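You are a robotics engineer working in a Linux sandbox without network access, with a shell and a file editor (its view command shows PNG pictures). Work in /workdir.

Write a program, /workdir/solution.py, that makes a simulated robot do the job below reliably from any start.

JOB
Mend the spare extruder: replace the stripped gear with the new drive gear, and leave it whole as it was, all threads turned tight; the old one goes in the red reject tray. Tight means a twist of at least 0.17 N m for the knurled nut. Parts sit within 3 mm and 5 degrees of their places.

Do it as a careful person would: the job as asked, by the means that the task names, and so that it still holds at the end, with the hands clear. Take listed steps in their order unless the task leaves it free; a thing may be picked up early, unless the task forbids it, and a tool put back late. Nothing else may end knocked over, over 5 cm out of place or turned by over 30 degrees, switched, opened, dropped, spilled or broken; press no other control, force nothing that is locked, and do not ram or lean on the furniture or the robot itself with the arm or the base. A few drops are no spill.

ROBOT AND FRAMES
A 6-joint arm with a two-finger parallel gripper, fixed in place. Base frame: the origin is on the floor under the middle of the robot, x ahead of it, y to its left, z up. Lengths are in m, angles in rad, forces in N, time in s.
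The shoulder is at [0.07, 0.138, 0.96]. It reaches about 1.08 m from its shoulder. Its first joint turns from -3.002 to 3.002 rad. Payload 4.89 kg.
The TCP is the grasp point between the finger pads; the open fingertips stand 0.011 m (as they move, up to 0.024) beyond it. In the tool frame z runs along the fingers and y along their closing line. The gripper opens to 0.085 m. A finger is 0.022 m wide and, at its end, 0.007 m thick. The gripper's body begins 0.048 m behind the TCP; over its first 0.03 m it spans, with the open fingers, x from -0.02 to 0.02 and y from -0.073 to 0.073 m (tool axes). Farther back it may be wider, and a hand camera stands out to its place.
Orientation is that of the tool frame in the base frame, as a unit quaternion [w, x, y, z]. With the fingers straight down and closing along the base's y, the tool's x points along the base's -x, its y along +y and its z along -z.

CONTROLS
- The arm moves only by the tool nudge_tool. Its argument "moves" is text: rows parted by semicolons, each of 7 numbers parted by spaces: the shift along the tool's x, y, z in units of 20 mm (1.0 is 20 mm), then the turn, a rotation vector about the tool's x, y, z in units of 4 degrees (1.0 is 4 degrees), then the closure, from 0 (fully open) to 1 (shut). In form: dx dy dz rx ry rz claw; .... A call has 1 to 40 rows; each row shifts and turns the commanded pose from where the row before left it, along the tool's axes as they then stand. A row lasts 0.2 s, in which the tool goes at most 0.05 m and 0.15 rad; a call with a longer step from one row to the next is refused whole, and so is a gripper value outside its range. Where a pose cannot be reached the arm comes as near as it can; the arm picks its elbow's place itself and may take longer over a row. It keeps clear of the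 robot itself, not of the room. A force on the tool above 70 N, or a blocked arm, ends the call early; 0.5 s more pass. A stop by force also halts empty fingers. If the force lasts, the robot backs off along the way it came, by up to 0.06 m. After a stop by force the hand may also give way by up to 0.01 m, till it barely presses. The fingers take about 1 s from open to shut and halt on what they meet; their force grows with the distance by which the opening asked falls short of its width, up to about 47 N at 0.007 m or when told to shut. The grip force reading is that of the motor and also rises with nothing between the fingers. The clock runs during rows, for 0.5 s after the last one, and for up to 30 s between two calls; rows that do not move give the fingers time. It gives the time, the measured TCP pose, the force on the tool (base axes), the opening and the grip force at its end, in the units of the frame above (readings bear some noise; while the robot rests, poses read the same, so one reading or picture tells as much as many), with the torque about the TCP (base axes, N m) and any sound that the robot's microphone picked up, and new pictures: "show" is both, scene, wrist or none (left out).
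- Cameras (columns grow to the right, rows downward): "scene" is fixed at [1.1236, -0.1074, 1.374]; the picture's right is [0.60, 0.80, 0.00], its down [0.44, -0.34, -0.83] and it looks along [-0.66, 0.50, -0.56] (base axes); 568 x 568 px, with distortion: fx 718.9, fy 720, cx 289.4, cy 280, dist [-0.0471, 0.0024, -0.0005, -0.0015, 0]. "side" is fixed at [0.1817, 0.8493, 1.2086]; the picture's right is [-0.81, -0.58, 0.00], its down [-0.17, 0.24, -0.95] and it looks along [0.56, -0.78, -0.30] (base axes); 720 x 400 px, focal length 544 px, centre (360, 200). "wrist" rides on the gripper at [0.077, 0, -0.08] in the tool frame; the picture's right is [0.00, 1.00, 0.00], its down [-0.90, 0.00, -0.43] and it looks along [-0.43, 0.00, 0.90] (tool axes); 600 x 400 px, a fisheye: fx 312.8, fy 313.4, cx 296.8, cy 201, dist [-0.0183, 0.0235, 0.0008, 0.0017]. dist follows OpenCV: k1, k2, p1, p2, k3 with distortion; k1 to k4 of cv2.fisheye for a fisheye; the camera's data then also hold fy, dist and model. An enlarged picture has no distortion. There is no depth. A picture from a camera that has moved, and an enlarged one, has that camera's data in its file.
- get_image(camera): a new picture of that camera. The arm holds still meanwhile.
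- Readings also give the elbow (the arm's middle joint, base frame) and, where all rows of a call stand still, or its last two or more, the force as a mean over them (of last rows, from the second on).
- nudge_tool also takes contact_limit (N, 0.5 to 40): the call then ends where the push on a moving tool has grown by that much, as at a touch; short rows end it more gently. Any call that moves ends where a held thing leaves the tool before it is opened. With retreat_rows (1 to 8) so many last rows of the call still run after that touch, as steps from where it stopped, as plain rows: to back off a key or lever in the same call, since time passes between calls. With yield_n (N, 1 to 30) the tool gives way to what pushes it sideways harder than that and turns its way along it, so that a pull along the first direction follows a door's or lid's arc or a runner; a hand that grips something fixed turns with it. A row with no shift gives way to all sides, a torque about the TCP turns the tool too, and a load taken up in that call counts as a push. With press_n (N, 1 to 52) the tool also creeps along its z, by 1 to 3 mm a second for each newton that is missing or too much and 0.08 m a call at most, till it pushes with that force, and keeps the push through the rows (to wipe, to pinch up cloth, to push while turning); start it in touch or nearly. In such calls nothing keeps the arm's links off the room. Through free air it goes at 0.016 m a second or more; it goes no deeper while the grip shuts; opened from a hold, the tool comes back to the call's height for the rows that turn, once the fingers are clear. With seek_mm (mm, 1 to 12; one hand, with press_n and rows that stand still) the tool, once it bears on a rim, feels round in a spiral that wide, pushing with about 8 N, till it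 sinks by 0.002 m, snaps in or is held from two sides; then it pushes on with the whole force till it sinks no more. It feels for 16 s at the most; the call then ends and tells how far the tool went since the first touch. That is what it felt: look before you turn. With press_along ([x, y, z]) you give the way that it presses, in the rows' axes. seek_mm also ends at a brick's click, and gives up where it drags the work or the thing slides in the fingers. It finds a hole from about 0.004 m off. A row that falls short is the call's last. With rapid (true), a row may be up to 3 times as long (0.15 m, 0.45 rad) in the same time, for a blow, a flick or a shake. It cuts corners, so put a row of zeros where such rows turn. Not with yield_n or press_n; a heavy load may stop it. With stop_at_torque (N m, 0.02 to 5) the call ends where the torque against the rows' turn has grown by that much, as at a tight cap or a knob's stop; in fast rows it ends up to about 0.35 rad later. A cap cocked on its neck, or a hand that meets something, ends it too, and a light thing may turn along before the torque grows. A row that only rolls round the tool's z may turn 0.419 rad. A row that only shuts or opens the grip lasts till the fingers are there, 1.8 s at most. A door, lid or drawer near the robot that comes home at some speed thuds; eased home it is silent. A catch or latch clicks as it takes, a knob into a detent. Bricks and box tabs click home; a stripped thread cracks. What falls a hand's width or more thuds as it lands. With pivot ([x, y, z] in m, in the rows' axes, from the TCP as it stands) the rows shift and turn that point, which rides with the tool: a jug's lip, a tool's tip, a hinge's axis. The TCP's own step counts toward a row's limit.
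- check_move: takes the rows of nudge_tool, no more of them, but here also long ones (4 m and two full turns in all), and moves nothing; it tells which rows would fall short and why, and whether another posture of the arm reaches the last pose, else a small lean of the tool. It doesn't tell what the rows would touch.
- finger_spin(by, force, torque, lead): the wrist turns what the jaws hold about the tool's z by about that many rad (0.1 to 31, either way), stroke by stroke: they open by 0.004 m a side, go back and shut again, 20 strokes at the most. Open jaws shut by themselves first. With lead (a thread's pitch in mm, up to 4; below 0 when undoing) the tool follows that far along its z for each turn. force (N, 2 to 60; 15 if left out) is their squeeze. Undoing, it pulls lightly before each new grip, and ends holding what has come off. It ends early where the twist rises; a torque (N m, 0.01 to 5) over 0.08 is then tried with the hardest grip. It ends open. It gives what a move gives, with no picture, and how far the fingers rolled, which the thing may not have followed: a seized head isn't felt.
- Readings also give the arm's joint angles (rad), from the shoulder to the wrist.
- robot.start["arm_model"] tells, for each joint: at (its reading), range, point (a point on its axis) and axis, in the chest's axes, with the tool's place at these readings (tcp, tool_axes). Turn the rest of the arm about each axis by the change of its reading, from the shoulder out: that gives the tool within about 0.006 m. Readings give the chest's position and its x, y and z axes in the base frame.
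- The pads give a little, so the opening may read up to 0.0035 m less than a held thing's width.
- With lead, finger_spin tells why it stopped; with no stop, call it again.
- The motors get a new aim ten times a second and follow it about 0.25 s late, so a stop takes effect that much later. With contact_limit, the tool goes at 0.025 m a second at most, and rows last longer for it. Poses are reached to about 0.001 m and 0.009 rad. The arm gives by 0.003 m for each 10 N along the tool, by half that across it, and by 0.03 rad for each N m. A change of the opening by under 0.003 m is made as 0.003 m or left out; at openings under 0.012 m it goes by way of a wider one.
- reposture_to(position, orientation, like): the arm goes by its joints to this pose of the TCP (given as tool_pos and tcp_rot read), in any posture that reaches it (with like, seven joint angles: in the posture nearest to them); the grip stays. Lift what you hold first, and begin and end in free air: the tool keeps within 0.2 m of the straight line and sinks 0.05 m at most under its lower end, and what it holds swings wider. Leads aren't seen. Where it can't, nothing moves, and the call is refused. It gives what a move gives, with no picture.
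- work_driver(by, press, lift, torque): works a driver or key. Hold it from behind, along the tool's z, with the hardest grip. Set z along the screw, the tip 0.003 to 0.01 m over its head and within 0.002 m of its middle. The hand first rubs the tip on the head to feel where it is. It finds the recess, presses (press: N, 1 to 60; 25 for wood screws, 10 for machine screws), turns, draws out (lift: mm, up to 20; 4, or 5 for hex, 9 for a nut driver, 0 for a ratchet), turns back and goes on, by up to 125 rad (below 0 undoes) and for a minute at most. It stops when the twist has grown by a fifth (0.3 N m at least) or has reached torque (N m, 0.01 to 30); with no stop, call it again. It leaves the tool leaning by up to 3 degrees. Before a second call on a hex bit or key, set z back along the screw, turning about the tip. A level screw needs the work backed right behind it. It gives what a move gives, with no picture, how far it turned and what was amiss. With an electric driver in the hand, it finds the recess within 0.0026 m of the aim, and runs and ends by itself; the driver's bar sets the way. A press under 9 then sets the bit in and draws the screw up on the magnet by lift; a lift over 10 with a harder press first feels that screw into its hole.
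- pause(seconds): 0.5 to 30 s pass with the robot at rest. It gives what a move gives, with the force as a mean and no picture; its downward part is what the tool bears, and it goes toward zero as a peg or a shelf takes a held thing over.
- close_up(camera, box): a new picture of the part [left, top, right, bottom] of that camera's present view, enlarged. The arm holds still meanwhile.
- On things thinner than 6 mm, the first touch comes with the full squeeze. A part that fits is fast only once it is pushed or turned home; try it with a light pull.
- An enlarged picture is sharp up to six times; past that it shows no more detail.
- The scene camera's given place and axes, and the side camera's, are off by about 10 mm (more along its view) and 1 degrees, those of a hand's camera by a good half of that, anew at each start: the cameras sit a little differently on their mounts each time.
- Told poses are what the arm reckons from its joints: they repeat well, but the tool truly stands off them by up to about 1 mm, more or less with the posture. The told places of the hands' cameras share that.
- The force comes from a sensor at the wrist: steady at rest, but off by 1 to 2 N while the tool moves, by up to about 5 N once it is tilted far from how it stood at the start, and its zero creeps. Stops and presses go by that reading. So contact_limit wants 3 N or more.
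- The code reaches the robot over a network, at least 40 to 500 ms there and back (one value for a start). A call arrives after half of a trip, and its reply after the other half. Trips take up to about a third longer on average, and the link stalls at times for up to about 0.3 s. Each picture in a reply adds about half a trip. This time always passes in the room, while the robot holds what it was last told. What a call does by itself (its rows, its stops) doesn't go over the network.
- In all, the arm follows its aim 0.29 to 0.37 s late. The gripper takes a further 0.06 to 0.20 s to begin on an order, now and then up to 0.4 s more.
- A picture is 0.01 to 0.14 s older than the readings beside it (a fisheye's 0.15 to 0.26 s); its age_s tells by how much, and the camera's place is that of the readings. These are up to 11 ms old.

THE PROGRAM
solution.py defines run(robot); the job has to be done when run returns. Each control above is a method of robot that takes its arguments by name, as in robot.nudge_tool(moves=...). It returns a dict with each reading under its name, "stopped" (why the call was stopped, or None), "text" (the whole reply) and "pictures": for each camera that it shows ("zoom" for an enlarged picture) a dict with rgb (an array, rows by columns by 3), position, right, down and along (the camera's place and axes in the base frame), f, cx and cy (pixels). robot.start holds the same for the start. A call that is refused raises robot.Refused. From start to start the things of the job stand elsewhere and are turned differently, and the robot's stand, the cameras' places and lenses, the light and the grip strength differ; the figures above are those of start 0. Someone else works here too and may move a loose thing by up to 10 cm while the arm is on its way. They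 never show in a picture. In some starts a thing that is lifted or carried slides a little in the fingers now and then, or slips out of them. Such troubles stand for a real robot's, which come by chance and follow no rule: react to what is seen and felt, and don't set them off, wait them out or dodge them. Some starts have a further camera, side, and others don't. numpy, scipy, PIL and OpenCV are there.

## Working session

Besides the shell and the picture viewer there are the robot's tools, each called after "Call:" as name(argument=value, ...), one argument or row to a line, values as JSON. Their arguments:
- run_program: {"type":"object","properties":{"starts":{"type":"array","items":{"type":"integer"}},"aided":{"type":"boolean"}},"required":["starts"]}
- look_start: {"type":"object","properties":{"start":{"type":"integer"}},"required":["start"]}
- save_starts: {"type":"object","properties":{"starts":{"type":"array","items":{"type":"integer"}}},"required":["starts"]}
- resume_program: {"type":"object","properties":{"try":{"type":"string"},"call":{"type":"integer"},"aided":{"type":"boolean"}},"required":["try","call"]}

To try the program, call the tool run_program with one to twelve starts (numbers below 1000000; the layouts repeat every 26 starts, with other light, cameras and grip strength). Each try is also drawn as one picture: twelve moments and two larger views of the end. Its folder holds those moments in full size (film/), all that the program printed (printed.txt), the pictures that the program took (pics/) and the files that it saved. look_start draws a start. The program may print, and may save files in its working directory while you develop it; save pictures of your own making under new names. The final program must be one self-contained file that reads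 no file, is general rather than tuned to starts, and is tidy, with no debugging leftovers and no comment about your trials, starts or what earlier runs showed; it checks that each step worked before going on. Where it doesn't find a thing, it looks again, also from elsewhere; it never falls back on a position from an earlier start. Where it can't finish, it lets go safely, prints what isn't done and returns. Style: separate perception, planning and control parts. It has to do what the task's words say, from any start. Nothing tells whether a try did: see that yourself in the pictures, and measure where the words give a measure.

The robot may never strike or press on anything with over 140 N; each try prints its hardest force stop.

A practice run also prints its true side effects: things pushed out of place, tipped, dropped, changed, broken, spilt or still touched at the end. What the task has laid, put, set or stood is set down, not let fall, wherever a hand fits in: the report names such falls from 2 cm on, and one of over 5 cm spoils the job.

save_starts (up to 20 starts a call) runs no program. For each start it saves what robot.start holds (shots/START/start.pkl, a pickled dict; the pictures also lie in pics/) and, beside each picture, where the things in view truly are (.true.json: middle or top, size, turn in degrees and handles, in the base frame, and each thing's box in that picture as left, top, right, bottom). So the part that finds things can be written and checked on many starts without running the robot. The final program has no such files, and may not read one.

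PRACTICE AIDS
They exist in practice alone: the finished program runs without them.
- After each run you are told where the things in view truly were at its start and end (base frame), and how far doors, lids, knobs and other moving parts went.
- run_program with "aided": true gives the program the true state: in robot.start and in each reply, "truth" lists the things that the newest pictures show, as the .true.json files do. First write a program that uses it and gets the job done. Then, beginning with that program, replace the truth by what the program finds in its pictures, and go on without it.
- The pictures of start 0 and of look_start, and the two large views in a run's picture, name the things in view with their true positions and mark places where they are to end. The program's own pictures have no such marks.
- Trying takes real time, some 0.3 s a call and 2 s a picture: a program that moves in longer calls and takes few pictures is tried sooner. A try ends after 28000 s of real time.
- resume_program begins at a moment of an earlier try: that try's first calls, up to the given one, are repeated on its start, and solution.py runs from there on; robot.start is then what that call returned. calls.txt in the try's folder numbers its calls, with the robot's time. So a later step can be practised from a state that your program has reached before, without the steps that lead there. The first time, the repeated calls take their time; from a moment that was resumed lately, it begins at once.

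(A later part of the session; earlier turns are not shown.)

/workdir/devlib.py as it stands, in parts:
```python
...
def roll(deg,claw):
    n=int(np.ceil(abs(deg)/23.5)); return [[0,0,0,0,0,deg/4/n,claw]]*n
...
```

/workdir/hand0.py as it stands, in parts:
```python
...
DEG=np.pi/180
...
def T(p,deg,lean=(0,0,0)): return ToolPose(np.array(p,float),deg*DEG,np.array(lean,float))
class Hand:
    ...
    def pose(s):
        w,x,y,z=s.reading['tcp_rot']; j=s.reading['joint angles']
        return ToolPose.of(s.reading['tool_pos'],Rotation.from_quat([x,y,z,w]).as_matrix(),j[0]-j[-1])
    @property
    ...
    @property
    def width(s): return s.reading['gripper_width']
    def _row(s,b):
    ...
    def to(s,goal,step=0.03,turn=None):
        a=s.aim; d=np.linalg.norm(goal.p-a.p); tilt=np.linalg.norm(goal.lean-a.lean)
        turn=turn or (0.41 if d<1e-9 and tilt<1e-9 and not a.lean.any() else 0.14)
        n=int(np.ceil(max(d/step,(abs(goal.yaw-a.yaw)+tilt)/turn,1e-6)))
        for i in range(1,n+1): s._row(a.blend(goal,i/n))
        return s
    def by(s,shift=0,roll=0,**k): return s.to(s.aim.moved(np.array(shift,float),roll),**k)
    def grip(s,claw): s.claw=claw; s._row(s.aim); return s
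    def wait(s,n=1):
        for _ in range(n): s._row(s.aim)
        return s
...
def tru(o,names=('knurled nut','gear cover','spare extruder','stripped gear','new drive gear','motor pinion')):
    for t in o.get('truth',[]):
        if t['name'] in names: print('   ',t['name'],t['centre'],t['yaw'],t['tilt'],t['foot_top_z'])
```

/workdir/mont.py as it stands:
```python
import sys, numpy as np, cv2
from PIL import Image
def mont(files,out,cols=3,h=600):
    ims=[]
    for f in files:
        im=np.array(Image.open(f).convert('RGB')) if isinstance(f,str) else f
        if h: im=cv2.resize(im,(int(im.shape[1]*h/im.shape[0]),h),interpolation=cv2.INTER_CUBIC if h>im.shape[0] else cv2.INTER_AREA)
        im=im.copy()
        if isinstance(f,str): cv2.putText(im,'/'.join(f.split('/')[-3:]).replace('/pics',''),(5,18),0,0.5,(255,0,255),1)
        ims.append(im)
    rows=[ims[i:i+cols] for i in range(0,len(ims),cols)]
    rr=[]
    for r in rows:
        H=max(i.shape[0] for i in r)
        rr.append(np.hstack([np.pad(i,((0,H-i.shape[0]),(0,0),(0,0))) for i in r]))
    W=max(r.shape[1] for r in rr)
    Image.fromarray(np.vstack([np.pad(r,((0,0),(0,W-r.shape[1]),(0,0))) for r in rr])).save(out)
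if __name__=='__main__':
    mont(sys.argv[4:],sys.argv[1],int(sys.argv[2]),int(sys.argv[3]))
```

Call:
run_program(
  starts=[24],
  aided=true,
)

```text
start 24: the program ran to its end; ended at 84 s after 58 calls; force stops 0; side effects: ex nut1 is still touched; picture: runs/020_start24/film.png
truly, at the start (base frame, m): spare extruder middle [0.914, 0.204, 0.868], turned -11.0 degrees; motor pinion middle [0.879, 0.214, 0.889], turned 7.0 degrees; new drive gear middle [0.869, 0.41, 0.83], turned -107.0 degrees; gear cover middle [0.914, 0.208, 0.91], turned -11.0 degrees; knurled nut middle [0.855, 0.219, 0.916], turned -11.0 degrees; knurled nut middle [0.973, 0.197, 0.916], turned -11.0 degrees; stripped gear middle [0.914, 0.208, 0.89], turned -11.0 degrees; red reject tray top [0.675, 0.287, 0.824], turned -45.0 degrees
truly, at the end (base frame, m): spare extruder middle [0.836, 0.191, 0.868], turned -11.0 degrees; motor pinion middle [0.802, 0.201, 0.889], turned 7.0 degrees; new drive gear middle [0.869, 0.41, 0.83], turned -107.0 degrees; gear cover middle [0.837, 0.194, 0.91], turned -11.0 degrees; knurled nut middle [0.778, 0.206, 0.916], turned -11.0 degrees; knurled nut middle [0.896, 0.183, 0.916], turned -25.0 degrees; stripped gear middle [0.837, 0.194, 0.89], turned -11.0 degrees; red reject tray top [0.675, 0.287, 0.824], turned -45.0 degrees; parts board middle [0.785, 0.369, 0.829], turned -43.0 degrees; printer plug middle [1.038, 0.388, 0.867], turned -45.0 degrees; lamp plug middle [1.119, 0.307, 0.867], turned -45.0 degrees; red reject tray middle [0.675, 0.287, 0.832], turned -45.0 degrees; dryer plug middle [0.957, 0.469, 0.867], turned -45.0 degrees; lamp head middle [1.205, 0.06, 0.977], turned to -0.0 degrees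 (shut 0.0, open 60.0); alcohol spray bottle middle [0.799, 0.545, 0.932], turned -31.0 degrees; spray bottle trigger middle [0.773, 0.561, 1.0], turned to -0.0 degrees (shut 0.0, open 20.0)
truly, parts that move: lamp head turns from 0 (shut) to 60 (open) degrees: -0 at the start, -0 to -0 on the way, -0 at the end; spray bottle trigger turns from 0 (shut) to 20 (open) degrees: -0 at the start, -0 to -0 on the way, -0 at the end
.0242 21.3  
cw t 64.1 p [0.8962, 0.183, 0.9396] e [0. 0. 0.] yaw 12.7 eyaw 0.3 lean [0.002 0.   ] F [0.49 0.28 0.49] T [-0.09, 0.1, 0.06] w 0.0242 21.0  
cw t 65.6 p [0.8962, 0.183, 0.9396] e [0. 0. 0.] yaw 10.8 eyaw 0.4 lean [ 0. -0.] F [0.77 0.28 0.61] T [-0.14, 0.08, 0.05] w 0.0242 21.0  
cw t 67.1 p [0.8962, 0.1829, 0.9396] e [ 0.  -0.1  0. ] yaw 8.8 eyaw 0.4 lean [ 0. -0.] F [0.48 0.25 0.53] T [-0.18, 0.05, 0.04] w 0.0242 21.9  
cw t 68.6 p [0.8962, 0.1829, 0.9396] e [ 0.  -0.1  0. ] yaw 6.8 eyaw 0.4 lean [ 0. -0.] F [-0.02 -0.31  0.8 ] T [0.15, -0.02, 0.04] w 0.0242 21.3  
cw t 70.2 p [0.8962, 0.1829, 0.9396] e [ 0.  -0.1  0. ] yaw 4.8 eyaw 0.4 lean [0.002 0.   ] F [ 0.67 -0.33  0.72] T [0.01, 0.1, 0.06] w 0.0238 21.7  
cw t 71.7 p [0.8962, 0.1829, 0.9396] e [ 0.  -0.1  0. ] yaw 2.9 eyaw 0.4 lean [0.002 0.   ] F [ 0.66 -0.08  0.69] T [-0.1, 0.09, 0.06] w 0.0238 21.2  
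cw t 73.2 p [0.8962, 0.1829, 0.9396] e [ 0.  -0.1  0. ] yaw 0.9 eyaw 0.5 lean [0.002 0.   ] F [0.61 0.38 0.78] T [0.04, 0.05, 0.05] w 0.0238 21.3  
cw t 74.7 p [0.8962, 0.1829, 0.9395] e [ 0.  -0.1 -0.1] yaw -1.0 eyaw 0.6 lean [ 0.002 -0.   ] F [0.46 0.06 0.11] T [0.01, 0.03, 0.09] w 0.0242 21.9  
cw t 76.2 p [0.8962, 0.1829, 0.9395] e [ 0.  -0.1 -0.1] yaw -3.0 eyaw 0.6 lean [ 0.002 -0.   ] F [ 0.41 -0.02  0.73] T [0.09, 0.02, 0.06] w 0.0242 21.6  
cw t 77.7 p [0.8962, 0.1829, 0.9395] e [ 0.  -0.1 -0.1] yaw -5.0 eyaw 0.5 lean [ 0. -0.] F [ 0.14 -0.09  0.33] T [0.02, 0.06, 0.11] w 0.0242 21.9  
cw t 79.2 p [0.8962, 0.1829, 0.9395] e [ 0.  -0.1 -0.1] yaw -7.0 eyaw 0.6 lean [ 0. -0.] F [-0.01  0.21  0.48] T [-0.11, 0.0, 0.09] w 0.0242 20.9  
cw t 80.7 p [0.8962, 0.1827, 0.9393] e [ 0.  -0.3 -0.3] yaw -8.9 eyaw 0.6 lean [ 0. -0.] F [0.09 0.37 0.37] T [0.0, 0.0, 0.09] w 0.0242 21.1  
cw t 82.2 p [0.8962, 0.1827, 0.9393] e [ 0.  -0.3 -0.3] yaw -11.0 eyaw 0.6 lean [ 0. -0.] F [0.39 0.05 0.37] T [-0.09, 0.04, 0.13] w 0.0242 21.1  
cw t 83.7 p [0.8962, 0.1827, 0.9393] e [ 0.  -0.3 -0.3] yaw -13.0 eyaw 0.6 lean [ 0. -0.] F [0.49 0.55 0.67] T [-0.18, 0.11, 0.09] w 0.0242 22.6  
    spare extruder [0.836, 0.191, 0.868] -11.0 0 [0.82, 0.917]
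    motor pinion [0.802, 0.201, 0.889] 7.0 0 [0.88, 0.898]
    new drive gear [0.869, 0.41, 0.83] -107.0 0 [0.82, 0.841]
    gear cover [0.837, 0.194, 0.91] -11.0 0 [0.902, 0.919]
    knurled nut [0.778, 0.206, 0.916] -11.0 0 [0.909, 0.923]
    knurled nut [0.896, 0.183, 0.916] -25.0 0 [0.909, 0.923]
    stripped gear [0.837, 0.194, 0.89] -11.0 0 [0.88, 0.901]
```

```bash
cd /workdir && cut -c1-190 runs/020_start24/printed.txt; tail -1 runs/020_start24/calls.txt
```

```text
over t 4.3 p [0.9139, 0.2081, 0.9696] e [-0.1  0.1 -0.4] yaw -11.0 eyaw -0.0 lean [-0.    -0.002] F [1.2 0.7 0.2] T [-0.12, 0.18, 0.0] w 0.0425 0.0  
at t 5.6 p [0.9136, 0.2079, 0.9207] e [-0.4 -0.1 -0.1] yaw -11.0 eyaw -0.0 lean [ 0.002 -0.002] F [ 0.8 -0.1  0.5] T [0.01, 0.13, 0.02] w 0.0425 0.0  
at t 6.7 p [0.9144, 0.2083, 0.9205] e [ 0.2  0.2 -0.4] yaw -11.0 eyaw -0.0 lean [ 0.002 -0.002] F [ 0.8 -0.4  0.5] T [0.05, 0.11, 0.01] w 0.0425 0.1  
grip t 8.2 p [0.9143, 0.2074, 0.9211] e [ 0.1 -0.7  0.2] yaw -11.0 eyaw -0.0 lean [-0.    -0.002] F [ 0.25 -1.36  1.09] T [-0.05, 0.36, -0.02] w 0.0281 35.7  
drag t 9.9 p [0.8971, 0.2052, 0.9206] e [ 2.9  1.1 -0.3] yaw -10.9 eyaw 0.1 lean [ 0.001 -0.01 ] F [10.7  0.9  0.7] T [0.1, 0.03, 0.1] w 0.0281 36.2  
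drag t 11.6 p [0.8766, 0.2016, 0.9205] e [ 2.4  1.5 -0.4] yaw -10.9 eyaw 0.1 lean [ 0.003 -0.008] F [9.6 1.4 0.5] T [-0.01, 0.33, -0.03] w 0.0281 35.8  
drag t 13.3 p [0.8568, 0.1979, 0.9208] e [ 2.6  1.8 -0.1] yaw -11.0 eyaw -0.0 lean [ 0.003 -0.008] F [8.8 1.7 0.4] T [0.09, -0.21, 0.04] w 0.0281 35.9  
drag t 15.0 p [0.8366, 0.1941, 0.9208] e [ 2.4  2.  -0.1] yaw -11.0 eyaw -0.0 lean [ 0.003 -0.008] F [7.6 2.4 1.2] T [-0.01, 0.25, 0.05] w 0.0281 35.6  
rest t 16.3 p [0.8362, 0.1941, 0.9208] e [ 2.   2.  -0.1] yaw -11.0 eyaw -0.0 lean [ 0.001 -0.008] F [8.43 2.28 0.6 ] T [-0.13, 0.04, 0.02] w 0.0281 36.0  
    spare extruder [0.836, 0.191, 0.868] -11.0 0 [0.82, 0.917]
    motor pinion [0.802, 0.201, 0.889] 7.0 0 [0.88, 0.898]
    new drive gear [0.869, 0.41, 0.83] -107.0 0 [0.82, 0.841]
    gear cover [0.837, 0.194, 0.91] -11.0 0 [0.902, 0.919]
    knurled nut [0.778, 0.206, 0.916] -11.0 0 [0.909, 0.923]
    knurled nut [0.896, 0.183, 0.916] -11.0 0 [0.909, 0.923]
    stripped gear [0.837, 0.194, 0.89] -11.0 0 [0.88, 0.901]
up t 18.9 p [0.8337, 0.1933, 0.9707] e [-0.5  1.2 -0.2] yaw -10.9 eyaw 0.1 lean [-0.002  0.   ] F [0.18 0.09 0.53] T [-0.04, 0.07, -0.01] w 0.0433 0.1  
    spare extruder [0.836, 0.191, 0.868] -11.0 0 [0.82, 0.917]
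    motor pinion [0.802, 0.201, 0.889] 7.0 0 [0.88, 0.898]
    new drive gear [0.869, 0.41, 0.83] -107.0 0 [0.82, 0.841]
    gear cover [0.837, 0.194, 0.91] -11.0 0 [0.902, 0.919]
    knurled nut [0.778, 0.206, 0.916] -11.0 0 [0.909, 0.923]
    knurled nut [0.896, 0.183, 0.916] -11.0 0 [0.909, 0.923]
    stripped gear [0.837, 0.194, 0.89] -11.0 0 [0.88, 0.901]
over t 20.7 p [0.8956, 0.1838, 0.9694] e [-0.4  0.8 -0.6] yaw 18.9 eyaw -0.1 lean [-0.002 -0.   ] F [0.4 0.3 0. ] T [-0.06, 0.06, -0.01] w 0.0339 0.0  
over t 21.8 p [0.8958, 0.1834, 0.9697] e [-0.4  0.9 -0.7] yaw 18.8 eyaw -0.2 lean [-0.002 -0.   ] F [0.4 0.5 0.6] T [-0.09, 0.06, -0.03] w 0.0339 0.0  
over t 22.9 p [0.8958, 0.1834, 0.9697] e [-0.6  1.1 -0.8] yaw 18.8 eyaw -0.2 lean [-0.002 -0.   ] F [0.4 0.  0.3] T [-0.02, 0.07, -0.02] w 0.0339 0.1  
over t 24.1 p [0.8962, 0.1823, 0.9712] e [-0.3  0.3  0.5] yaw 18.8 eyaw -0.2 lean [-0.002 -0.   ] F [ 0.7  0.2 -0.3] T [-0.04, 0.11, -0.02] w 0.0339 0.2  
at t 25.4 p [0.8954, 0.1844, 0.9395] e [-0.6  1.4  0. ] yaw 18.8 eyaw -0.2 lean [-0.002 -0.   ] F [ 0.3 -0.2  0.7] T [0.03, 0.05, 0.01] w 0.0339 0.1  
at t 26.4 p [0.8959, 0.1834, 0.9394] e [-0.5  1.2 -0.1] yaw 18.8 eyaw -0.2 lean [-0.002 -0.   ] F [ 0.8 -0.2  0.3] T [0.02, 0.11, -0.01] w 0.0339 0.0  
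at t 27.6 p [0.8965, 0.1826, 0.9395] e [ 0.1  0.7 -0.1] yaw 18.8 eyaw -0.2 lean [-0.002 -0.   ] F [0.6 0.  0.5] T [0.0, 0.09, 0.0] w 0.0339 0.1  
at t 28.7 p [0.8961, 0.1834, 0.9395] e [-0.   1.2 -0.1] yaw 18.8 eyaw -0.2 lean [-0.002 -0.   ] F [0.9 0.3 0.3] T [-0.04, 0.14, -0.01] w 0.0339 0.1  
grip t 30.6 p [0.8962, 0.1831, 0.9396] e [0.1 0.9 0. ] yaw 18.8 eyaw -0.2 lean [-0.004 -0.001] F [0.96 0.04 0.59] T [-0.08, 0.13, -0.01] w 0.0242 21.1  
tight test as found
cw t 31.9 p [0.8962, 0.1831, 0.9396] e [0.1 0.9 0. ] yaw 18.2 eyaw 0.2 lean [-0.006 -0.001] F [0.96 0.44 0.57] T [-0.17, 0.14, 0.04] w 0.0242 21.7  
cw t 33.2 p [0.8962, 0.1831, 0.9396] e [0.1 0.9 0. ] yaw 17.2 eyaw 0.2 lean [-0.004 -0.001] F [0.82 0.15 0.4 ] T [0.01, 0.13, 0.04] w 0.0242 21.1  
cw t 34.5 p [0.8962, 0.1831, 0.9396] e [0.1 0.9 0. ] yaw 16.3 eyaw 0.3 lean [-0.004 -0.001] F [0.89 0.2  0.18] T [0.08, 0.16, 0.04] w 0.0242 21.3  
cw t 35.8 p [0.8962, 0.1831, 0.9396] e [0.1 0.9 0. ] yaw 15.1 eyaw 0.1 lean [-0.004 -0.001] F [0.56 0.14 0.21] T [-0.1, 0.08, 0.06] w 0.0242 21.2  
ccw t 37.1 p [0.8962, 0.1831, 0.9396] e [0.1 0.9 0. ] yaw 16.4 eyaw -0.1 lean [-0.004 -0.001] F [0.58 0.31 0.16] T [0.03, 0.08, -0.04] w 0.0242 22.0  
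ccw t 38.4 p [0.8962, 0.1831, 0.9396] e [0.1 0.9 0. ] yaw 18.1 eyaw 0.1 lean [-0.004 -0.001] F [0.52 0.12 0.25] T [0.0, 0.09, -0.04] w 0.0242 21.3  
ccw t 39.8 p [0.8962, 0.1831, 0.9396] e [0.1 0.9 0. ] yaw 19.6 eyaw 0.1 lean [-0.004 -0.001] F [1.14 0.11 0.44] T [-0.04, 0.16, -0.05] w 0.0242 20.8  
ccw t 41.1 p [0.8962, 0.1831, 0.9396] e [0.1 0.9 0. ] yaw 21.0 eyaw -0.0 lean [-0.004 -0.001] F [ 0.97 -0.01  0.27] T [-0.02, 0.11, -0.05] w 0.0242 21.0  
ccw t 42.4 p [0.8962, 0.1831, 0.9396] e [0.1 0.9 0. ] yaw 22.5 eyaw -0.0 lean [-0.004 -0.001] F [0.9  0.41 0.72] T [-0.14, 0.11, -0.02] w 0.0242 21.4  
ccw t 43.7 p [0.8962, 0.1831, 0.9396] e [0.1 0.9 0. ] yaw 23.9 eyaw -0.1 lean [-0.002 -0.   ] F [-0.02  0.26  1.08] T [-0.01, -0.02, -0.03] w 0.0242 20.9  
ccw t 45.0 p [0.8962, 0.1831, 0.9396] e [0.1 0.9 0. ] yaw 25.4 eyaw -0.1 lean [-0.002 -0.   ] F [0.48 0.36 0.67] T [-0.05, 0.09, -0.03] w 0.0242 21.2  
ccw t 46.3 p [0.8961, 0.1831, 0.9396] e [-0.   0.9  0. ] yaw 26.9 eyaw -0.1 lean [-0.002 -0.   ] F [0.57 0.06 0.48] T [0.12, 0.13, -0.03] w 0.0242 21.4  
ccw t 47.6 p [0.8961, 0.1831, 0.9396] e [-0.   0.9  0. ] yaw 28.2 eyaw -0.3 lean [-0.002 -0.   ] F [0.03 0.05 0.8 ] T [-0.11, 0.01, -0.03] w 0.0242 21.3  
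ccw t 48.9 p [0.8961, 0.1831, 0.9396] e [-0.   0.9  0. ] yaw 29.8 eyaw -0.2 lean [-0.002 -0.001] F [0.12 0.26 0.22] T [-0.11, -0.02, -0.03] w 0.0242 21.6  
ccw t 50.2 p [0.8961, 0.1831, 0.9396] e [-0.   0.9  0. ] yaw 31.3 eyaw -0.2 lean [-0.002 -0.001] F [0.61 0.24 0.93] T [-0.04, 0.17, -0.02] w 0.0242 21.4  
ccw t 51.5 p [0.8961, 0.1831, 0.9396] e [-0.   0.9  0. ] yaw 32.8 eyaw -0.2 lean [-0.002 -0.001] F [ 0.59 -0.04  0.64] T [-0.02, 0.05, -0.02] w 0.0242 21.1  
ccw t 53.4 p [0.8957, 0.1831, 0.9399] e [-0.4  0.9  0.3] yaw 123.1 eyaw 0.1 lean [ 0.002 -0.001] F [-0.11  0.34  0.57] T [-0.05, 0.08, 0.02] w 0.0242 21.0  
cw t 58.2 p [0.8962, 0.183, 0.9396] e [0.1 0.8 0. ] yaw 18.4 eyaw 25.4 lean [ 0. -0.] F [0.4 0.2 0.3] T [-0.02, 0.04, -0.08] w 0.0242 21.0 stopped in row 20: the torque grew by the amount as
rest t 59.5 p [0.8962, 0.183, 0.9396] e [0. 0. 0.] yaw 18.6 eyaw 0.2 lean [ 0. -0.] F [ 0.37 -0.26  0.28] T [0.08, 0.0, -0.02] w 0.0242 21.6  
    spare extruder [0.836, 0.191, 0.868] -11.0 0 [0.82, 0.917]
    motor pinion [0.802, 0.201, 0.889] 7.0 0 [0.88, 0.898]
    new drive gear [0.869, 0.41, 0.83] -107.0 0 [0.82, 0.841]
    gear cover [0.837, 0.194, 0.91] -11.0 0 [0.902, 0.919]
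    knurled nut [0.778, 0.206, 0.916] -11.0 0 [0.909, 0.923]
    knurled nut [0.896, 0.183, 0.916] -11.0 0 [0.909, 0.923]
    stripped gear [0.837, 0.194, 0.89] -11.0 0 [0.88, 0.901]
cw t 61.1 p [0.8962, 0.183, 0.9396] e [0. 0. 0.] yaw 16.7 eyaw 0.3 lean [0.002 0.   ] F [ 0.4  -0.28  0.28] T [0.04, 0.03, 0.07] w 0.0242 21.2  
cw t 62.6 p [0.8962, 0.183, 0.9396] e [0. 0. 0.] yaw 14.7 eyaw 0.3 lean [ 0. -0.] F [ 0.67 -0.1   0.34] T [0.11, 0.11, 0.05] w 0.0242 21.3  
cw t 64.1 p [0.8962, 0.183, 0.9396] e [0. 0. 0.] yaw 12.7 eyaw 0.3 lean [0.002 0.   ] F [0.49 0.28 0.49] T [-0.09, 0.1, 0.06] w 0.0242 21.0  
cw t 65.6 p [0.8962, 0.183, 0.9396] e [0. 0. 0.] yaw 10.8 eyaw 0.4 lean [ 0. -0.] F [0.77 0.28 0.61] T [-0.14, 0.08, 0.05] w 0.0242 21.0  
cw t 67.1 p [0.8962, 0.1829, 0.9396] e [ 0.  -0.1  0. ] yaw 8.8 eyaw 0.4 lean [ 0. -0.] F [0.48 0.25 0.53] T [-0.18, 0.05, 0.04] w 0.0242 21.9  
cw t 68.6 p [0.8962, 0.1829, 0.9396] e [ 0.  -0.1  0. ] yaw 6.8 eyaw 0.4 lean [ 0. -0.] F [-0.02 -0.31  0.8 ] T [0.15, -0.02, 0.04] w 0.0242 21.3  
cw t 70.2 p [0.8962, 0.1829, 0.9396] e [ 0.  -0.1  0. ] yaw 4.8 eyaw 0.4 lean [0.002 0.   ] F [ 0.67 -0.33  0.72] T [0.01, 0.1, 0.06] w 0.0238 21.7  
cw t 71.7 p [0.8962, 0.1829, 0.9396] e [ 0.  -0.1  0. ] yaw 2.9 eyaw 0.4 lean [0.002 0.   ] F [ 0.66 -0.08  0.69] T [-0.1, 0.09, 0.06] w 0.0238 21.2  
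cw t 73.2 p [0.8962, 0.1829, 0.9396] e [ 0.  -0.1  0. ] yaw 0.9 eyaw 0.5 lean [0.002 0.   ] F [0.61 0.38 0.78] T [0.04, 0.05, 0.05] w 0.0238 21.3  
cw t 74.7 p [0.8962, 0.1829, 0.9395] e [ 0.  -0.1 -0.1] yaw -1.0 eyaw 0.6 lean [ 0.002 -0.   ] F [0.46 0.06 0.11] T [0.01, 0.03, 0.09] w 0.0242 21.9  
cw t 76.2 p [0.8962, 0.1829, 0.9395] e [ 0.  -0.1 -0.1] yaw -3.0 eyaw 0.6 lean [ 0.002 -0.   ] F [ 0.41 -0.02  0.73] T [0.09, 0.02, 0.06] w 0.0242 21.6  
cw t 77.7 p [0.8962, 0.1829, 0.9395] e [ 0.  -0.1 -0.1] yaw -5.0 eyaw 0.5 lean [ 0. -0.] F [ 0.14 -0.09  0.33] T [0.02, 0.06, 0.11] w 0.0242 21.9  
cw t 79.2 p [0.8962, 0.1829, 0.9395] e [ 0.  -0.1 -0.1] yaw -7.0 eyaw 0.6 lean [ 0. -0.] F [-0.01  0.21  0.48] T [-0.11, 0.0, 0.09] w 0.0242 20.9  
cw t 80.7 p [0.8962, 0.1827, 0.9393] e [ 0.  -0.3 -0.3] yaw -8.9 eyaw 0.6 lean [ 0. -0.] F [0.09 0.37 0.37] T [0.0, 0.0, 0.09] w 0.0242 21.1  
cw t 82.2 p [0.8962, 0.1827, 0.9393] e [ 0.  -0.3 -0.3] yaw -11.0 eyaw 0.6 lean [ 0. -0.] F [0.39 0.05 0.37] T [-0.09, 0.04, 0.13] w 0.0242 21.1  
cw t 83.7 p [0.8962, 0.1827, 0.9393] e [ 0.  -0.3 -0.3] yaw -13.0 eyaw 0.6 lean [ 0. -0.] F [0.49 0.55 0.67] T [-0.18, 0.11, 0.09] w 0.0242 22.6  
    spare extruder [0.836, 0.191, 0.868] -11.0 0 [0.82, 0.917]
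    motor pinion [0.802, 0.201, 0.889] 7.0 0 [0.88, 0.898]
    new drive gear [0.869, 0.41, 0.83] -107.0 0 [0.82, 0.841]
    gear cover [0.837, 0.194, 0.91] -11.0 0 [0.902, 0.919]
    knurled nut [0.778, 0.206, 0.916] -11.0 0 [0.909, 0.923]
    knurled nut [0.896, 0.183, 0.916] -25.0 0 [0.909, 0.923]
    stripped gear [0.837, 0.194, 0.89] -11.0 0 [0.88, 0.901]
58 83.7 s get_image
```

```bash
cd /workdir && cat > solution.py <<'E'
import sys; sys.path.insert(0,'/workdir')
from hand0 import *
Y=-11
def nut(robot): tru(robot.get_image(camera='wrist'),('knurled nut','spare extruder'))
def run(robot):
    h=Hand(robot)
    h.grip(0.6).run('open')
    h.to(T([*h.aim.p[:2],0.9395],Y+40)).to(T([*h.aim.p[:2],0.9365],Y+40)).wait(2).run('at')
    h.grip(1).wait(2).run('grip'); nut(robot)
    for i in range(10):
        h.by(0,-8*DEG,turn=2*DEG).run('cw')
        h.wait(3).run('rest'); nut(robot)
        if abs(h.reading['torque'][2])>0.4: break
E
```

```text
(no output)
```

Call:
resume_program(
  try="runs/020_start24",
  call=58,
  aided=true,
)

```text
start 24: the program ran to its end; ended at 118 s after 34 calls; force stops 0; side effects: ex nut1 is still touched; picture: runs/021_start24/film.png
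truly, at the start (base frame, m): spare extruder middle [0.914, 0.204, 0.868], turned -11.0 degrees; motor pinion middle [0.879, 0.214, 0.889], turned 7.0 degrees; new drive gear middle [0.869, 0.41, 0.83], turned -107.0 degrees; gear cover middle [0.914, 0.208, 0.91], turned -11.0 degrees; knurled nut middle [0.855, 0.219, 0.916], turned -11.0 degrees; knurled nut middle [0.973, 0.197, 0.916], turned -11.0 degrees; stripped gear middle [0.914, 0.208, 0.89], turned -11.0 degrees; red reject tray top [0.675, 0.287, 0.824], turned -45.0 degrees
truly, at the end (base frame, m): spare extruder middle [0.836, 0.191, 0.868], turned -11.0 degrees; motor pinion middle [0.802, 0.201, 0.889], turned 7.0 degrees; new drive gear middle [0.869, 0.41, 0.83], turned -107.0 degrees; gear cover middle [0.837, 0.194, 0.91], turned -11.0 degrees; knurled nut middle [0.778, 0.206, 0.916], turned -11.0 degrees; knurled nut middle [0.896, 0.183, 0.916], turned -38.0 degrees; stripped gear middle [0.837, 0.194, 0.89], turned -11.0 degrees; red reject tray top [0.675, 0.287, 0.824], turned -45.0 degrees; parts board middle [0.785, 0.369, 0.829], turned -43.0 degrees; printer plug middle [1.038, 0.388, 0.867], turned -45.0 degrees; lamp plug middle [1.119, 0.307, 0.867], turned -45.0 degrees; red reject tray middle [0.675, 0.287, 0.832], turned -45.0 degrees; dryer plug middle [0.957, 0.469, 0.867], turned -45.0 degrees; lamp head middle [1.205, 0.06, 0.977], turned to -0.0 degrees (shut 0.0, open 60.0); alcohol spray bottle middle [0.799, 0.545, 0.932], turned -31.0 degrees; spray bottle trigger middle [0.773, 0.561, 1.0], turned to -0.0 degrees (shut 0.0, open 20.0)
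truly, parts that move: lamp head turns from 0 (shut) to 60 (open) degrees: -0 at the start, -0 to -0 on the way, -0 at the end; spray bottle trigger turns from 0 (shut) to 20 (open) degrees: -0 at the start, -0 to -0 on the way, -0 at the end
923]
    knurled nut [0.896, 0.183, 0.916] -35.0 0 [0.909, 0.923]
cw t 105.5 p [0.8965, 0.1827, 0.9366] e [0.4 0.  0.1] yaw -18.8 eyaw 0.2 lean [-0.    -0.002] F [0.7 0.2 0.6] T [-0.17, 0.06, 0.25] w 0.0242 36.0  
rest t 106.8 p [0.8965, 0.1827, 0.9366] e [0.4 0.  0.1] yaw -18.9 eyaw 0.1 lean [-0.    -0.002] F [0.31 0.11 0.56] T [0.1, 0.05, 0.09] w 0.0242 36.0  
    spare extruder [0.836, 0.191, 0.868] -11.0 0 [0.82, 0.917]
    knurled nut [0.778, 0.206, 0.916] -11.0 0 [0.909, 0.923]
    knurled nut [0.896, 0.183, 0.916] -36.0 0 [0.909, 0.923]
cw t 108.3 p [0.8962, 0.1828, 0.9366] e [0.1 0.1 0.1] yaw -26.8 eyaw 0.2 lean [-0.002 -0.001] F [ 0.9 -0.3  0. ] T [-0.02, 0.11, 0.26] w 0.0242 36.1  
rest t 109.7 p [0.8962, 0.1828, 0.9366] e [0.1 0.1 0.1] yaw -27.1 eyaw -0.1 lean [-0.002 -0.001] F [ 0.42 -0.1   0.15] T [-0.17, 0.1, 0.11] w 0.0242 35.9  
    spare extruder [0.836, 0.191, 0.868] -11.0 0 [0.82, 0.917]
    knurled nut [0.778, 0.206, 0.916] -11.0 0 [0.909, 0.923]
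    knurled nut [0.896, 0.183, 0.916] -36.0 0 [0.909, 0.923]
cw t 111.3 p [0.8962, 0.1828, 0.9366] e [0.1 0.1 0.1] yaw -34.9 eyaw 0.1 lean [-0.003 -0.003] F [0.4 0.1 0.8] T [-0.04, 0.04, 0.29] w 0.0242 35.3  
rest t 112.6 p [0.8962, 0.1828, 0.9366] e [0.1 0.1 0.1] yaw -35.2 eyaw -0.2 lean [-0.003 -0.001] F [0.42 0.15 1.16] T [-0.18, 0.08, 0.13] w 0.0242 35.2  
    spare extruder [0.836, 0.191, 0.868] -11.0 0 [0.82, 0.917]
    knurled nut [0.778, 0.206, 0.916] -11.0 0 [0.909, 0.923]
    knurled nut [0.896, 0.183, 0.916] -37.0 0 [0.909, 0.923]
cw t 114.2 p [0.8962, 0.1827, 0.9366] e [0.1 0.  0.1] yaw -42.9 eyaw 0.1 lean [-0.003 -0.001] F [0.1 0.7 0.2] T [-0.11, 0.04, 0.2] w 0.0242 35.6  
rest t 115.5 p [0.8962, 0.1827, 0.9366] e [0.1 0.  0.1] yaw -43.2 eyaw -0.2 lean [-0.003 -0.001] F [0.24 0.45 0.44] T [-0.21, 0.04, 0.08] w 0.0238 35.7  
    spare extruder [0.836, 0.191, 0.868] -11.0 0 [0.82, 0.917]
    knurled nut [0.778, 0.206, 0.916] -11.0 0 [0.909, 0.923]
    knurled nut [0.896, 0.183, 0.916] -37.0 0 [0.909, 0.923]
cw t 117.1 p [0.8961, 0.1827, 0.9366] e [0.  0.  0.1] yaw -50.7 eyaw 0.3 lean [-0.004 -0.   ] F [0.7 0.3 0.9] T [-0.08, 0.11, 0.2] w 0.0242 36.1  
rest t 118.4 p [0.8962, 0.1827, 0.9366] e [0.1 0.  0.1] yaw -50.9 eyaw 0.1 lean [-0.004 -0.   ] F [0.68 0.33 0.93] T [-0.11, 0.26, 0.09] w 0.0242 35.6  
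    spare extruder [0.836, 0.191, 0.868] -11.0 0 [0.82, 0.917]
    knurled nut [0.778, 0.206, 0.916] -11.0 0 [0.909, 0.923]
    knurled nut [0.896, 0.183, 0.916] -38.0 0 [0.909, 0.923]
```

```bash
cd /workdir && cut -c1-190 runs/021_start24/printed.txt | grep -v "0.778, 0.206"; tail -1 runs/021_start24/calls.txt
```

```text
open t 84.9 p [0.8961, 0.1827, 0.9394] e [0. 0. 0.] yaw -13.3 eyaw -0.4 lean [ 0. -0.] F [0.27 0.46 0.43] T [-0.05, 0.08, 0.0] w 0.0339 0.0  
at t 87.4 p [0.8962, 0.1828, 0.9366] e [0.1 0.1 0.1] yaw 28.9 eyaw -0.1 lean [0.002 0.   ] F [0.15 0.7  0.44] T [-0.14, 0.04, 0.0] w 0.0339 0.2  
grip t 89.3 p [0.8961, 0.183, 0.9367] e [0.  0.3 0.2] yaw 28.9 eyaw -0.1 lean [0.002 0.   ] F [-0.05  1.22  0.77] T [0.13, 0.14, 0.0] w 0.0238 36.0  
    spare extruder [0.836, 0.191, 0.868] -11.0 0 [0.82, 0.917]
    knurled nut [0.896, 0.183, 0.916] -25.0 0 [0.909, 0.923]
cw t 90.9 p [0.8962, 0.183, 0.9367] e [0.1 0.3 0.2] yaw 21.2 eyaw 0.2 lean [0.002 0.   ] F [0.2 0.3 0.6] T [-0.08, 0.0, 0.28] w 0.0238 35.6  
rest t 92.2 p [0.8962, 0.183, 0.9367] e [0.1 0.3 0.2] yaw 20.9 eyaw -0.1 lean [0.002 0.   ] F [0.44 0.17 0.7 ] T [0.0, 0.09, 0.09] w 0.0238 35.4  
    spare extruder [0.836, 0.191, 0.868] -11.0 0 [0.82, 0.917]
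    knurled nut [0.896, 0.183, 0.916] -32.0 0 [0.909, 0.923]
cw t 93.8 p [0.8963, 0.183, 0.9367] e [0.2 0.3 0.2] yaw 13.3 eyaw 0.3 lean [0.002 0.   ] F [ 0.5 -0.4  0.7] T [-0.07, 0.02, 0.26] w 0.0242 35.4  
rest t 95.1 p [0.8963, 0.183, 0.9367] e [0.2 0.3 0.2] yaw 13.0 eyaw -0.0 lean [ 0. -0.] F [ 0.15 -0.19  0.94] T [0.2, 0.06, 0.04] w 0.0242 36.4  
    spare extruder [0.836, 0.191, 0.868] -11.0 0 [0.82, 0.917]
    knurled nut [0.896, 0.183, 0.916] -33.0 0 [0.909, 0.923]
cw t 96.7 p [0.8963, 0.1829, 0.9366] e [0.2 0.2 0.1] yaw 4.9 eyaw -0.1 lean [ 0. -0.] F [ 0.  -0.4  0.4] T [0.01, 0.01, 0.2] w 0.0238 36.0  
rest t 98.0 p [0.8964, 0.1829, 0.9366] e [0.3 0.2 0.1] yaw 4.8 eyaw -0.2 lean [0.002 0.   ] F [ 0.27 -0.04  0.52] T [-0.19, 0.01, 0.06] w 0.0238 36.1  
    spare extruder [0.836, 0.191, 0.868] -11.0 0 [0.82, 0.917]
    knurled nut [0.896, 0.183, 0.916] -34.0 0 [0.909, 0.923]
cw t 99.6 p [0.8964, 0.1829, 0.9366] e [0.3 0.2 0.1] yaw -2.7 eyaw 0.3 lean [ 0. -0.] F [0.4 0.7 0.9] T [-0.1, 0.07, 0.22] w 0.0242 35.8  
rest t 100.9 p [0.8964, 0.1829, 0.9366] e [0.3 0.2 0.1] yaw -3.0 eyaw 0.0 lean [ 0. -0.] F [0.25 0.5  0.86] T [-0.31, 0.09, 0.1] w 0.0242 35.4  
    spare extruder [0.836, 0.191, 0.868] -11.0 0 [0.82, 0.917]
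    knurled nut [0.896, 0.183, 0.916] -34.0 0 [0.909, 0.923]
cw t 102.5 p [0.8965, 0.1828, 0.9366] e [0.4 0.1 0.1] yaw -10.8 eyaw 0.2 lean [-0.    -0.002] F [-0.1  0.4  0.3] T [-0.06, 0.0, 0.24] w 0.0238 36.4  
rest t 103.8 p [0.8965, 0.1828, 0.9366] e [0.4 0.1 0.1] yaw -11.1 eyaw -0.1 lean [ 0. -0.] F [0.05 0.23 0.56] T [0.04, 0.05, 0.05] w 0.0238 36.1  
    spare extruder [0.836, 0.191, 0.868] -11.0 0 [0.82, 0.917]
    knurled nut [0.896, 0.183, 0.916] -35.0 0 [0.909, 0.923]
cw t 105.5 p [0.8965, 0.1827, 0.9366] e [0.4 0.  0.1] yaw -18.8 eyaw 0.2 lean [-0.    -0.002] F [0.7 0.2 0.6] T [-0.17, 0.06, 0.25] w 0.0242 36.0  
rest t 106.8 p [0.8965, 0.1827, 0.9366] e [0.4 0.  0.1] yaw -18.9 eyaw 0.1 lean [-0.    -0.002] F [0.31 0.11 0.56] T [0.1, 0.05, 0.09] w 0.0242 36.0  
    spare extruder [0.836, 0.191, 0.868] -11.0 0 [0.82, 0.917]
    knurled nut [0.896, 0.183, 0.916] -36.0 0 [0.909, 0.923]
cw t 108.3 p [0.8962, 0.1828, 0.9366] e [0.1 0.1 0.1] yaw -26.8 eyaw 0.2 lean [-0.002 -0.001] F [ 0.9 -0.3  0. ] T [-0.02, 0.11, 0.26] w 0.0242 36.1  
rest t 109.7 p [0.8962, 0.1828, 0.9366] e [0.1 0.1 0.1] yaw -27.1 eyaw -0.1 lean [-0.002 -0.001] F [ 0.42 -0.1   0.15] T [-0.17, 0.1, 0.11] w 0.0242 35.9  
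    spare extruder [0.836, 0.191, 0.868] -11.0 0 [0.82, 0.917]
    knurled nut [0.896, 0.183, 0.916] -36.0 0 [0.909, 0.923]
cw t 111.3 p [0.8962, 0.1828, 0.9366] e [0.1 0.1 0.1] yaw -34.9 eyaw 0.1 lean [-0.003 -0.003] F [0.4 0.1 0.8] T [-0.04, 0.04, 0.29] w 0.0242 35.3  
rest t 112.6 p [0.8962, 0.1828, 0.9366] e [0.1 0.1 0.1] yaw -35.2 eyaw -0.2 lean [-0.003 -0.001] F [0.42 0.15 1.16] T [-0.18, 0.08, 0.13] w 0.0242 35.2  
    spare extruder [0.836, 0.191, 0.868] -11.0 0 [0.82, 0.917]
    knurled nut [0.896, 0.183, 0.916] -37.0 0 [0.909, 0.923]
cw t 114.2 p [0.8962, 0.1827, 0.9366] e [0.1 0.  0.1] yaw -42.9 eyaw 0.1 lean [-0.003 -0.001] F [0.1 0.7 0.2] T [-0.11, 0.04, 0.2] w 0.0242 35.6  
rest t 115.5 p [0.8962, 0.1827, 0.9366] e [0.1 0.  0.1] yaw -43.2 eyaw -0.2 lean [-0.003 -0.001] F [0.24 0.45 0.44] T [-0.21, 0.04, 0.08] w 0.0238 35.7  
    spare extruder [0.836, 0.191, 0.868] -11.0 0 [0.82, 0.917]
    knurled nut [0.896, 0.183, 0.916] -37.0 0 [0.909, 0.923]
cw t 117.1 p [0.8961, 0.1827, 0.9366] e [0.  0.  0.1] yaw -50.7 eyaw 0.3 lean [-0.004 -0.   ] F [0.7 0.3 0.9] T [-0.08, 0.11, 0.2] w 0.0242 36.1  
rest t 118.4 p [0.8962, 0.1827, 0.9366] e [0.1 0.  0.1] yaw -50.9 eyaw 0.1 lean [-0.004 -0.   ] F [0.68 0.33 0.93] T [-0.11, 0.26, 0.09] w 0.0242 35.6  
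    spare extruder [0.836, 0.191, 0.868] -11.0 0 [0.82, 0.917]
    knurled nut [0.896, 0.183, 0.916] -38.0 0 [0.909, 0.923]
92 118.4 s get_image
```

```bash
cd /workdir && cat > eng0.py <<'E'
import numpy as np, cv2, pickle
from dataclasses import dataclass
from scipy.spatial.transform import Rotation
MM=1e-3; DEG=np.pi/180; UP=np.array([0,0,1.])
def rot(v): return Rotation.from_rotvec(np.array(v,float)).as_matrix()
def rotvec(R): return Rotation.from_matrix(R).as_rotvec()
def unit(v): return v/np.maximum(np.linalg.norm(v,axis=-1,keepdims=True),1e-12)
@dataclass(frozen=True)
class Pose:
    R: np.ndarray
    p: np.ndarray
    def __matmul__(s,o): return Pose(s.R@o.R,s.R@o.p+s.p)
    def __call__(s,x): return np.asarray(x)@s.R.T+s.p
    @property
    def inv(s): return Pose(s.R.T,-s.R.T@s.p)
    @property
    def yaw(s): return np.arctan2(s.R[1,0],s.R[0,0])
def level(p,yaw=0): return Pose(rot(UP*yaw),np.array(p,float))
def circle(r,x=0,y=0,n=None):
    n=n or int(np.clip(r*5,20,60)); a=np.arange(n)*2*np.pi/n
    return np.c_[x+r*np.cos(a),y+r*np.sin(a)]
def oblong(l,w,x=0,y=0): return np.array([[1,1],[-1,1],[-1,-1],[1,-1]])*[l/2,w/2]+[x,y]
class Model:
    def __init__(s): s.rows=[]; s.solids=[]; s.names=[]
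    def _edge(s,a,b,n1,n2,smooth,name,gap):
        n=max(1,int(np.linalg.norm(b-a)/gap))
        for t in (np.arange(n)+.5)/n: s.rows.append([(a+t*(b-a))*MM,unit(b-a),n1,n2,[smooth]*3]); s.names.append(name)
    def rim(s,outline,z,cap,side=1,name='',gap=2.5):
        for a,b in zip(outline,np.roll(outline,-1,0)):
            n=unit(np.array([b[1]-a[1],a[0]-b[0],0]))
            s._edge(np.r_[a,z],np.r_[b,z],UP*cap,n*side if side else UP*cap,0,name,gap)
        return s
    def solid(s,outline,z0,z1):
        o=outline[::max(1,len(outline)//12)]; d=np.roll(o,-1,0)-o
        n=np.vstack([unit(np.c_[d[:,1],-d[:,0],0*d[:,0]]),UP,-UP]); off=np.r_[(n[:-2,:2]*o).sum(1),z1,-z0]
        s.solids.append((n,(off-0.4)*MM)); return s
    def prism(s,outline,z0,z1,name='',bottom=True,gap=2.5):
        s.rim(outline,z1,1,name=name+'.top',gap=gap)
        if bottom: s.rim(outline,z0,-1,name=name+'.bot',gap=gap)
        d=np.roll(outline,-1,0)-outline; n=unit(np.c_[d[:,1],-d[:,0],0*d[:,0]])
        for a,n1,n2 in zip(outline,n,np.roll(n,1,0)): s._edge(np.r_[a,z0],np.r_[a,z1],n1,n2,len(outline)>4,name+'.side',gap)
        return s.solid(outline,z0,z1)
    def done(s):
        s.X,s.T,s.N1,s.N2,sm=np.array(s.rows,float).transpose(1,0,2); s.smooth=sm[:,0]>0; s.names=np.array(s.names); return s
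def hidden(X,eye,solids):
    out=np.zeros(len(X),bool); D=eye-X
    for n,off in solids:
        a=off-X@n.T; b=D@n.T
        with np.errstate(divide='ignore',invalid='ignore'): t=a/b
        lo=np.where(b<0,t,0).max(1); hi=np.where(b>0,t,1).min(1)
        out|=np.maximum(lo,0)<np.minimum(hi,1)
    return out
def fingers(width):
    m=Model(); w=width/MM/2; tip=np.interp(width/MM,[0,17,25,42,55,68,85],[24.2,24.6,24.2,22.3,20.1,16.8,11.2])
    for s in(1,-1):
        m.solid(oblong(24,9.5,0,s*(w+4)),tip-40,tip+1); m.solid(oblong(24,14,0,s*(w+12)),tip-70,tip-12)
    return m.solids
class View:
    def __init__(s,pic,tool=None,width=0.085):
        s.rgb=pic['rgb']; s.told=Pose(np.array([pic['right'],pic['down'],pic['along']]).T,np.array(pic['position'])); s.pose=s.told
        s.f=pic['f']; s.c=np.array([pic['cx'],pic['cy']]); s.tool=tool; s.fingers=fingers(width)
        lab=cv2.cvtColor(s.rgb.astype(np.float32)/255,cv2.COLOR_RGB2Lab); s.lab=lab
        s.blur={k:cv2.GaussianBlur(lab,(0,0),k) for k in(1,2,4)}
    def project(s,X):
        c=s.pose.inv(X); return c[...,:2]/c[...,2:]*s.f+s.c
    def ray(s,uv): return unit(np.concatenate([(uv-s.c)/s.f,np.ones(uv.shape[:-1]+(1,))],-1)@s.pose.R.T)
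def load(f):
    d=pickle.load(open(f,'rb')); w,x,y,z=d['tool']['tcp_rot']
    v=View(d['pic'],Pose(Rotation.from_quat([x,y,z,w]).as_matrix(),np.array(d['tool']['tool_pos'])),d['tool']['gripper_width']); v.truth=d.get('truth'); v.name=f; return v
def visible(m,pose,v):
    eye=pose.inv(v.pose.p); D=unit(eye-m.X); a=(D*m.N1).sum(1); b=(D*m.N2).sum(1)
    i=np.flatnonzero(np.where(m.smooth,a*b<0,np.maximum(a,b)>0.05))
    X=pose(m.X[i]); uv=v.project(X)
    ok=(uv>4).all(1)&(uv<np.array(v.rgb.shape[1::-1])-5).all(1)&~hidden(m.X[i],eye,m.solids)&~hidden(v.tool.inv(X),v.tool.inv(v.pose.p),v.fingers)
    return i[ok]
def measure(m,pose,v,i,reach):
    X=pose(m.X[i]); T=m.T[i]@pose.R.T; uv=v.project(X); t=unit(v.project(X+T*1e-4)-uv); n=t[:,::-1]*[1,-1]
    px=reach*v.f/np.linalg.norm(pose.p-v.pose.p); step=max(px/8,0.5); k=np.arange(-10,11)*step
    img=v.blur[1 if step<1.5 else 2 if step<3 else 4]
    g=(uv[:,None]+k[:,None]*n[:,None]).astype(np.float32)
    prof=cv2.remap(img,g[...,0],g[...,1],cv2.INTER_LINEAR,borderMode=cv2.BORDER_REPLICATE)
    grad=np.linalg.norm(prof[:,2:]-prof[:,:-2],axis=2)/(2*step)*max(1,step)
    peak=(grad[:,1:-1]>=grad[:,2:])&(grad[:,1:-1]>=grad[:,:-2])
    score=np.sqrt(grad[:,1:-1])*np.exp(-0.5*(np.arange(-8,9)/6)**2)*peak
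    j=score.argmax(1); r=np.arange(len(j)); a,b,c=grad[r,j],grad[r,j+1],grad[r,j+2]
    off=(j-8+np.clip(0.5*(a-c)/np.minimum(a-2*b+c,-1e-6),-1,1))*step
    hit=uv+off[:,None]*n
    N=unit(np.cross(v.ray(hit),v.ray(hit+t)))
    return X,N,((X-v.pose.p)*N).sum(1),b*peak[r,j+1],hit
def fit(m,pose,views,reaches=(3,2,1.2,.8,.6,.6),stiff=None,mount=None):
    for reach in reaches:
        rows=[]
        for v in views:
            i=visible(m,pose,v)
            if len(i)==0: continue
            X,N,r,g,_=measure(m,pose,v,i,reach*MM)
            J=np.c_[np.cross(X-pose.p,N),N]
            if mount is not None: J=np.c_[J,-np.cross(X-v.pose.p,N)@v.pose.R,-N@v.pose.R]
            rows.append((J,r,np.minimum(g/3,1)))
        J,r,w=[np.concatenate(c) for c in zip(*rows)]
        k=np.r_[stiff if stiff is not None else [1e-5]*3+[1e-2]*3]
        if mount is not None: k=np.r_[k,[1e-4]*3,[1e-2]*3]
        d=np.zeros(J.shape[1])
        for _ in range(5):
            W=w/(1+((r+J@d)/(0.3*reach*MM))**2)**2
            d=-np.linalg.solve(J.T@(J*W[:,None])+np.diag(k),J.T@(W*r))
        pose=Pose(rot(d[:3])@pose.R,pose.p+d[3:6])
        if mount is not None:
            mount=mount@Pose(rot(d[6:9]),d[9:])
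            for v in views: v.pose=v.told@mount
    e=r+J@d
    return pose,mount,float(np.mean(w*np.exp(-0.5*(e/(0.3*MM))**2)))
def draw(m,pose,v,reach=0.8,im=None):
    im=np.ascontiguousarray(v.rgb).copy() if im is None else im; i=visible(m,pose,v)
    X,N,r,g,hit=measure(m,pose,v,i,reach*MM)
    for u,rr,gg in zip(v.project(X),r,g): cv2.circle(im,tuple(np.round(u*16).astype(int)),16,(0,255,0) if abs(rr)<0.3*MM and gg>1.5 else (255,0,255),-1,cv2.LINE_AA,4)
    return im
def report(m,pose,views,reach=1.0):
    """median outward offset (mm) of the image edges per group"""
    out={}
    for v in views:
        i=visible(m,pose,v); X,N,r,g,hit=measure(m,pose,v,i,reach*MM)
        n1=m.N1[i]@pose.R.T; n2=m.N2[i]@pose.R.T
        for k in range(len(i)): out.setdefault(m.names[i[k]],[]).append((r[k],N[k]@n1[k],N[k]@n2[k],g[k]))
    return out
E
cat > t1.py <<'E'
from eng0 import *
from mont import mont
R='runs/014_start9/'
def frame(d):
    m=Model()
    m.prism(oblong(d['pl'],d['pw']),-d['pt'],0,'plate',gap=4)
    m.prism(oblong(d['bl'],d['bw']),-60,-60+d['bt'],'base',gap=4)
    for s in(1,-1):
        m.prism(circle(d['pr'],60*s),0,22,'post',bottom=False); m.rim(circle(d['sr'],60*s),37,1,0,name='stud'); m.solid(circle(3,60*s),22,37)
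    m.rim(circle(d['wr']),0.1,1,0,name='washer'); m.rim(circle(d['tr']),d['tz'],1,0,name='tip'); m.solid(circle(4),0,26)
    return m.done()
d=dict(pl=150,pw=62,pt=6,bl=170,bw=100,bt=4,pr=7,sr=2,wr=7,tr=3,tz=26.5)
V=[load(R+f'bare{i}.pkl') for i in range(4)]
m=frame(d); P=level([0.7433,0.2111,0.880],-47*DEG); I=Pose(np.eye(3),np.zeros(3))
P,M,s=fit(m,P,V,(8,8,6,5,4,3,2,2,1,1,1),stiff=[1e3,1e3,1e-5,1e-2,1e-2,1e4],mount=I)
print(P.p,P.yaw/DEG,rotvec(M.R)/DEG,M.p/MM,s)
mont([draw(m,P,v) for v in V],'v/a.png',2,800)
E
python3 t1.py
```

```text
Traceback (most recent call last):
  File "/workdir/t1.py", line 15, in <module>
    P,M,s=fit(m,P,V,(8,8,6,5,4,3,2,2,1,1,1),stiff=[1e3,1e3,1e-5,1e-2,1e-2,1e4],mount=I)
          ~~~^^^^^^^^^^^^^^^^^^^^^^^^^^^^^^^^^^^^^^^^^^^^^^^^^^^^^^^^^^^^^^^^^^^^^^^^^^
  File "/workdir/eng0.py", line 96, in fit
    X,N,r,g,_=measure(m,pose,v,i,reach*MM)
              ~~~~~~~^^^^^^^^^^^^^^^^^^^^^
  File "/workdir/eng0.py", line 89, in measure
    return X,N,((X-v.pose.p)*N).sum(1),b*peak[r,j+1],hit
                                         ~~~~^^^^^^^
IndexError: index 17 is out of bounds for axis 1 with size 17
```

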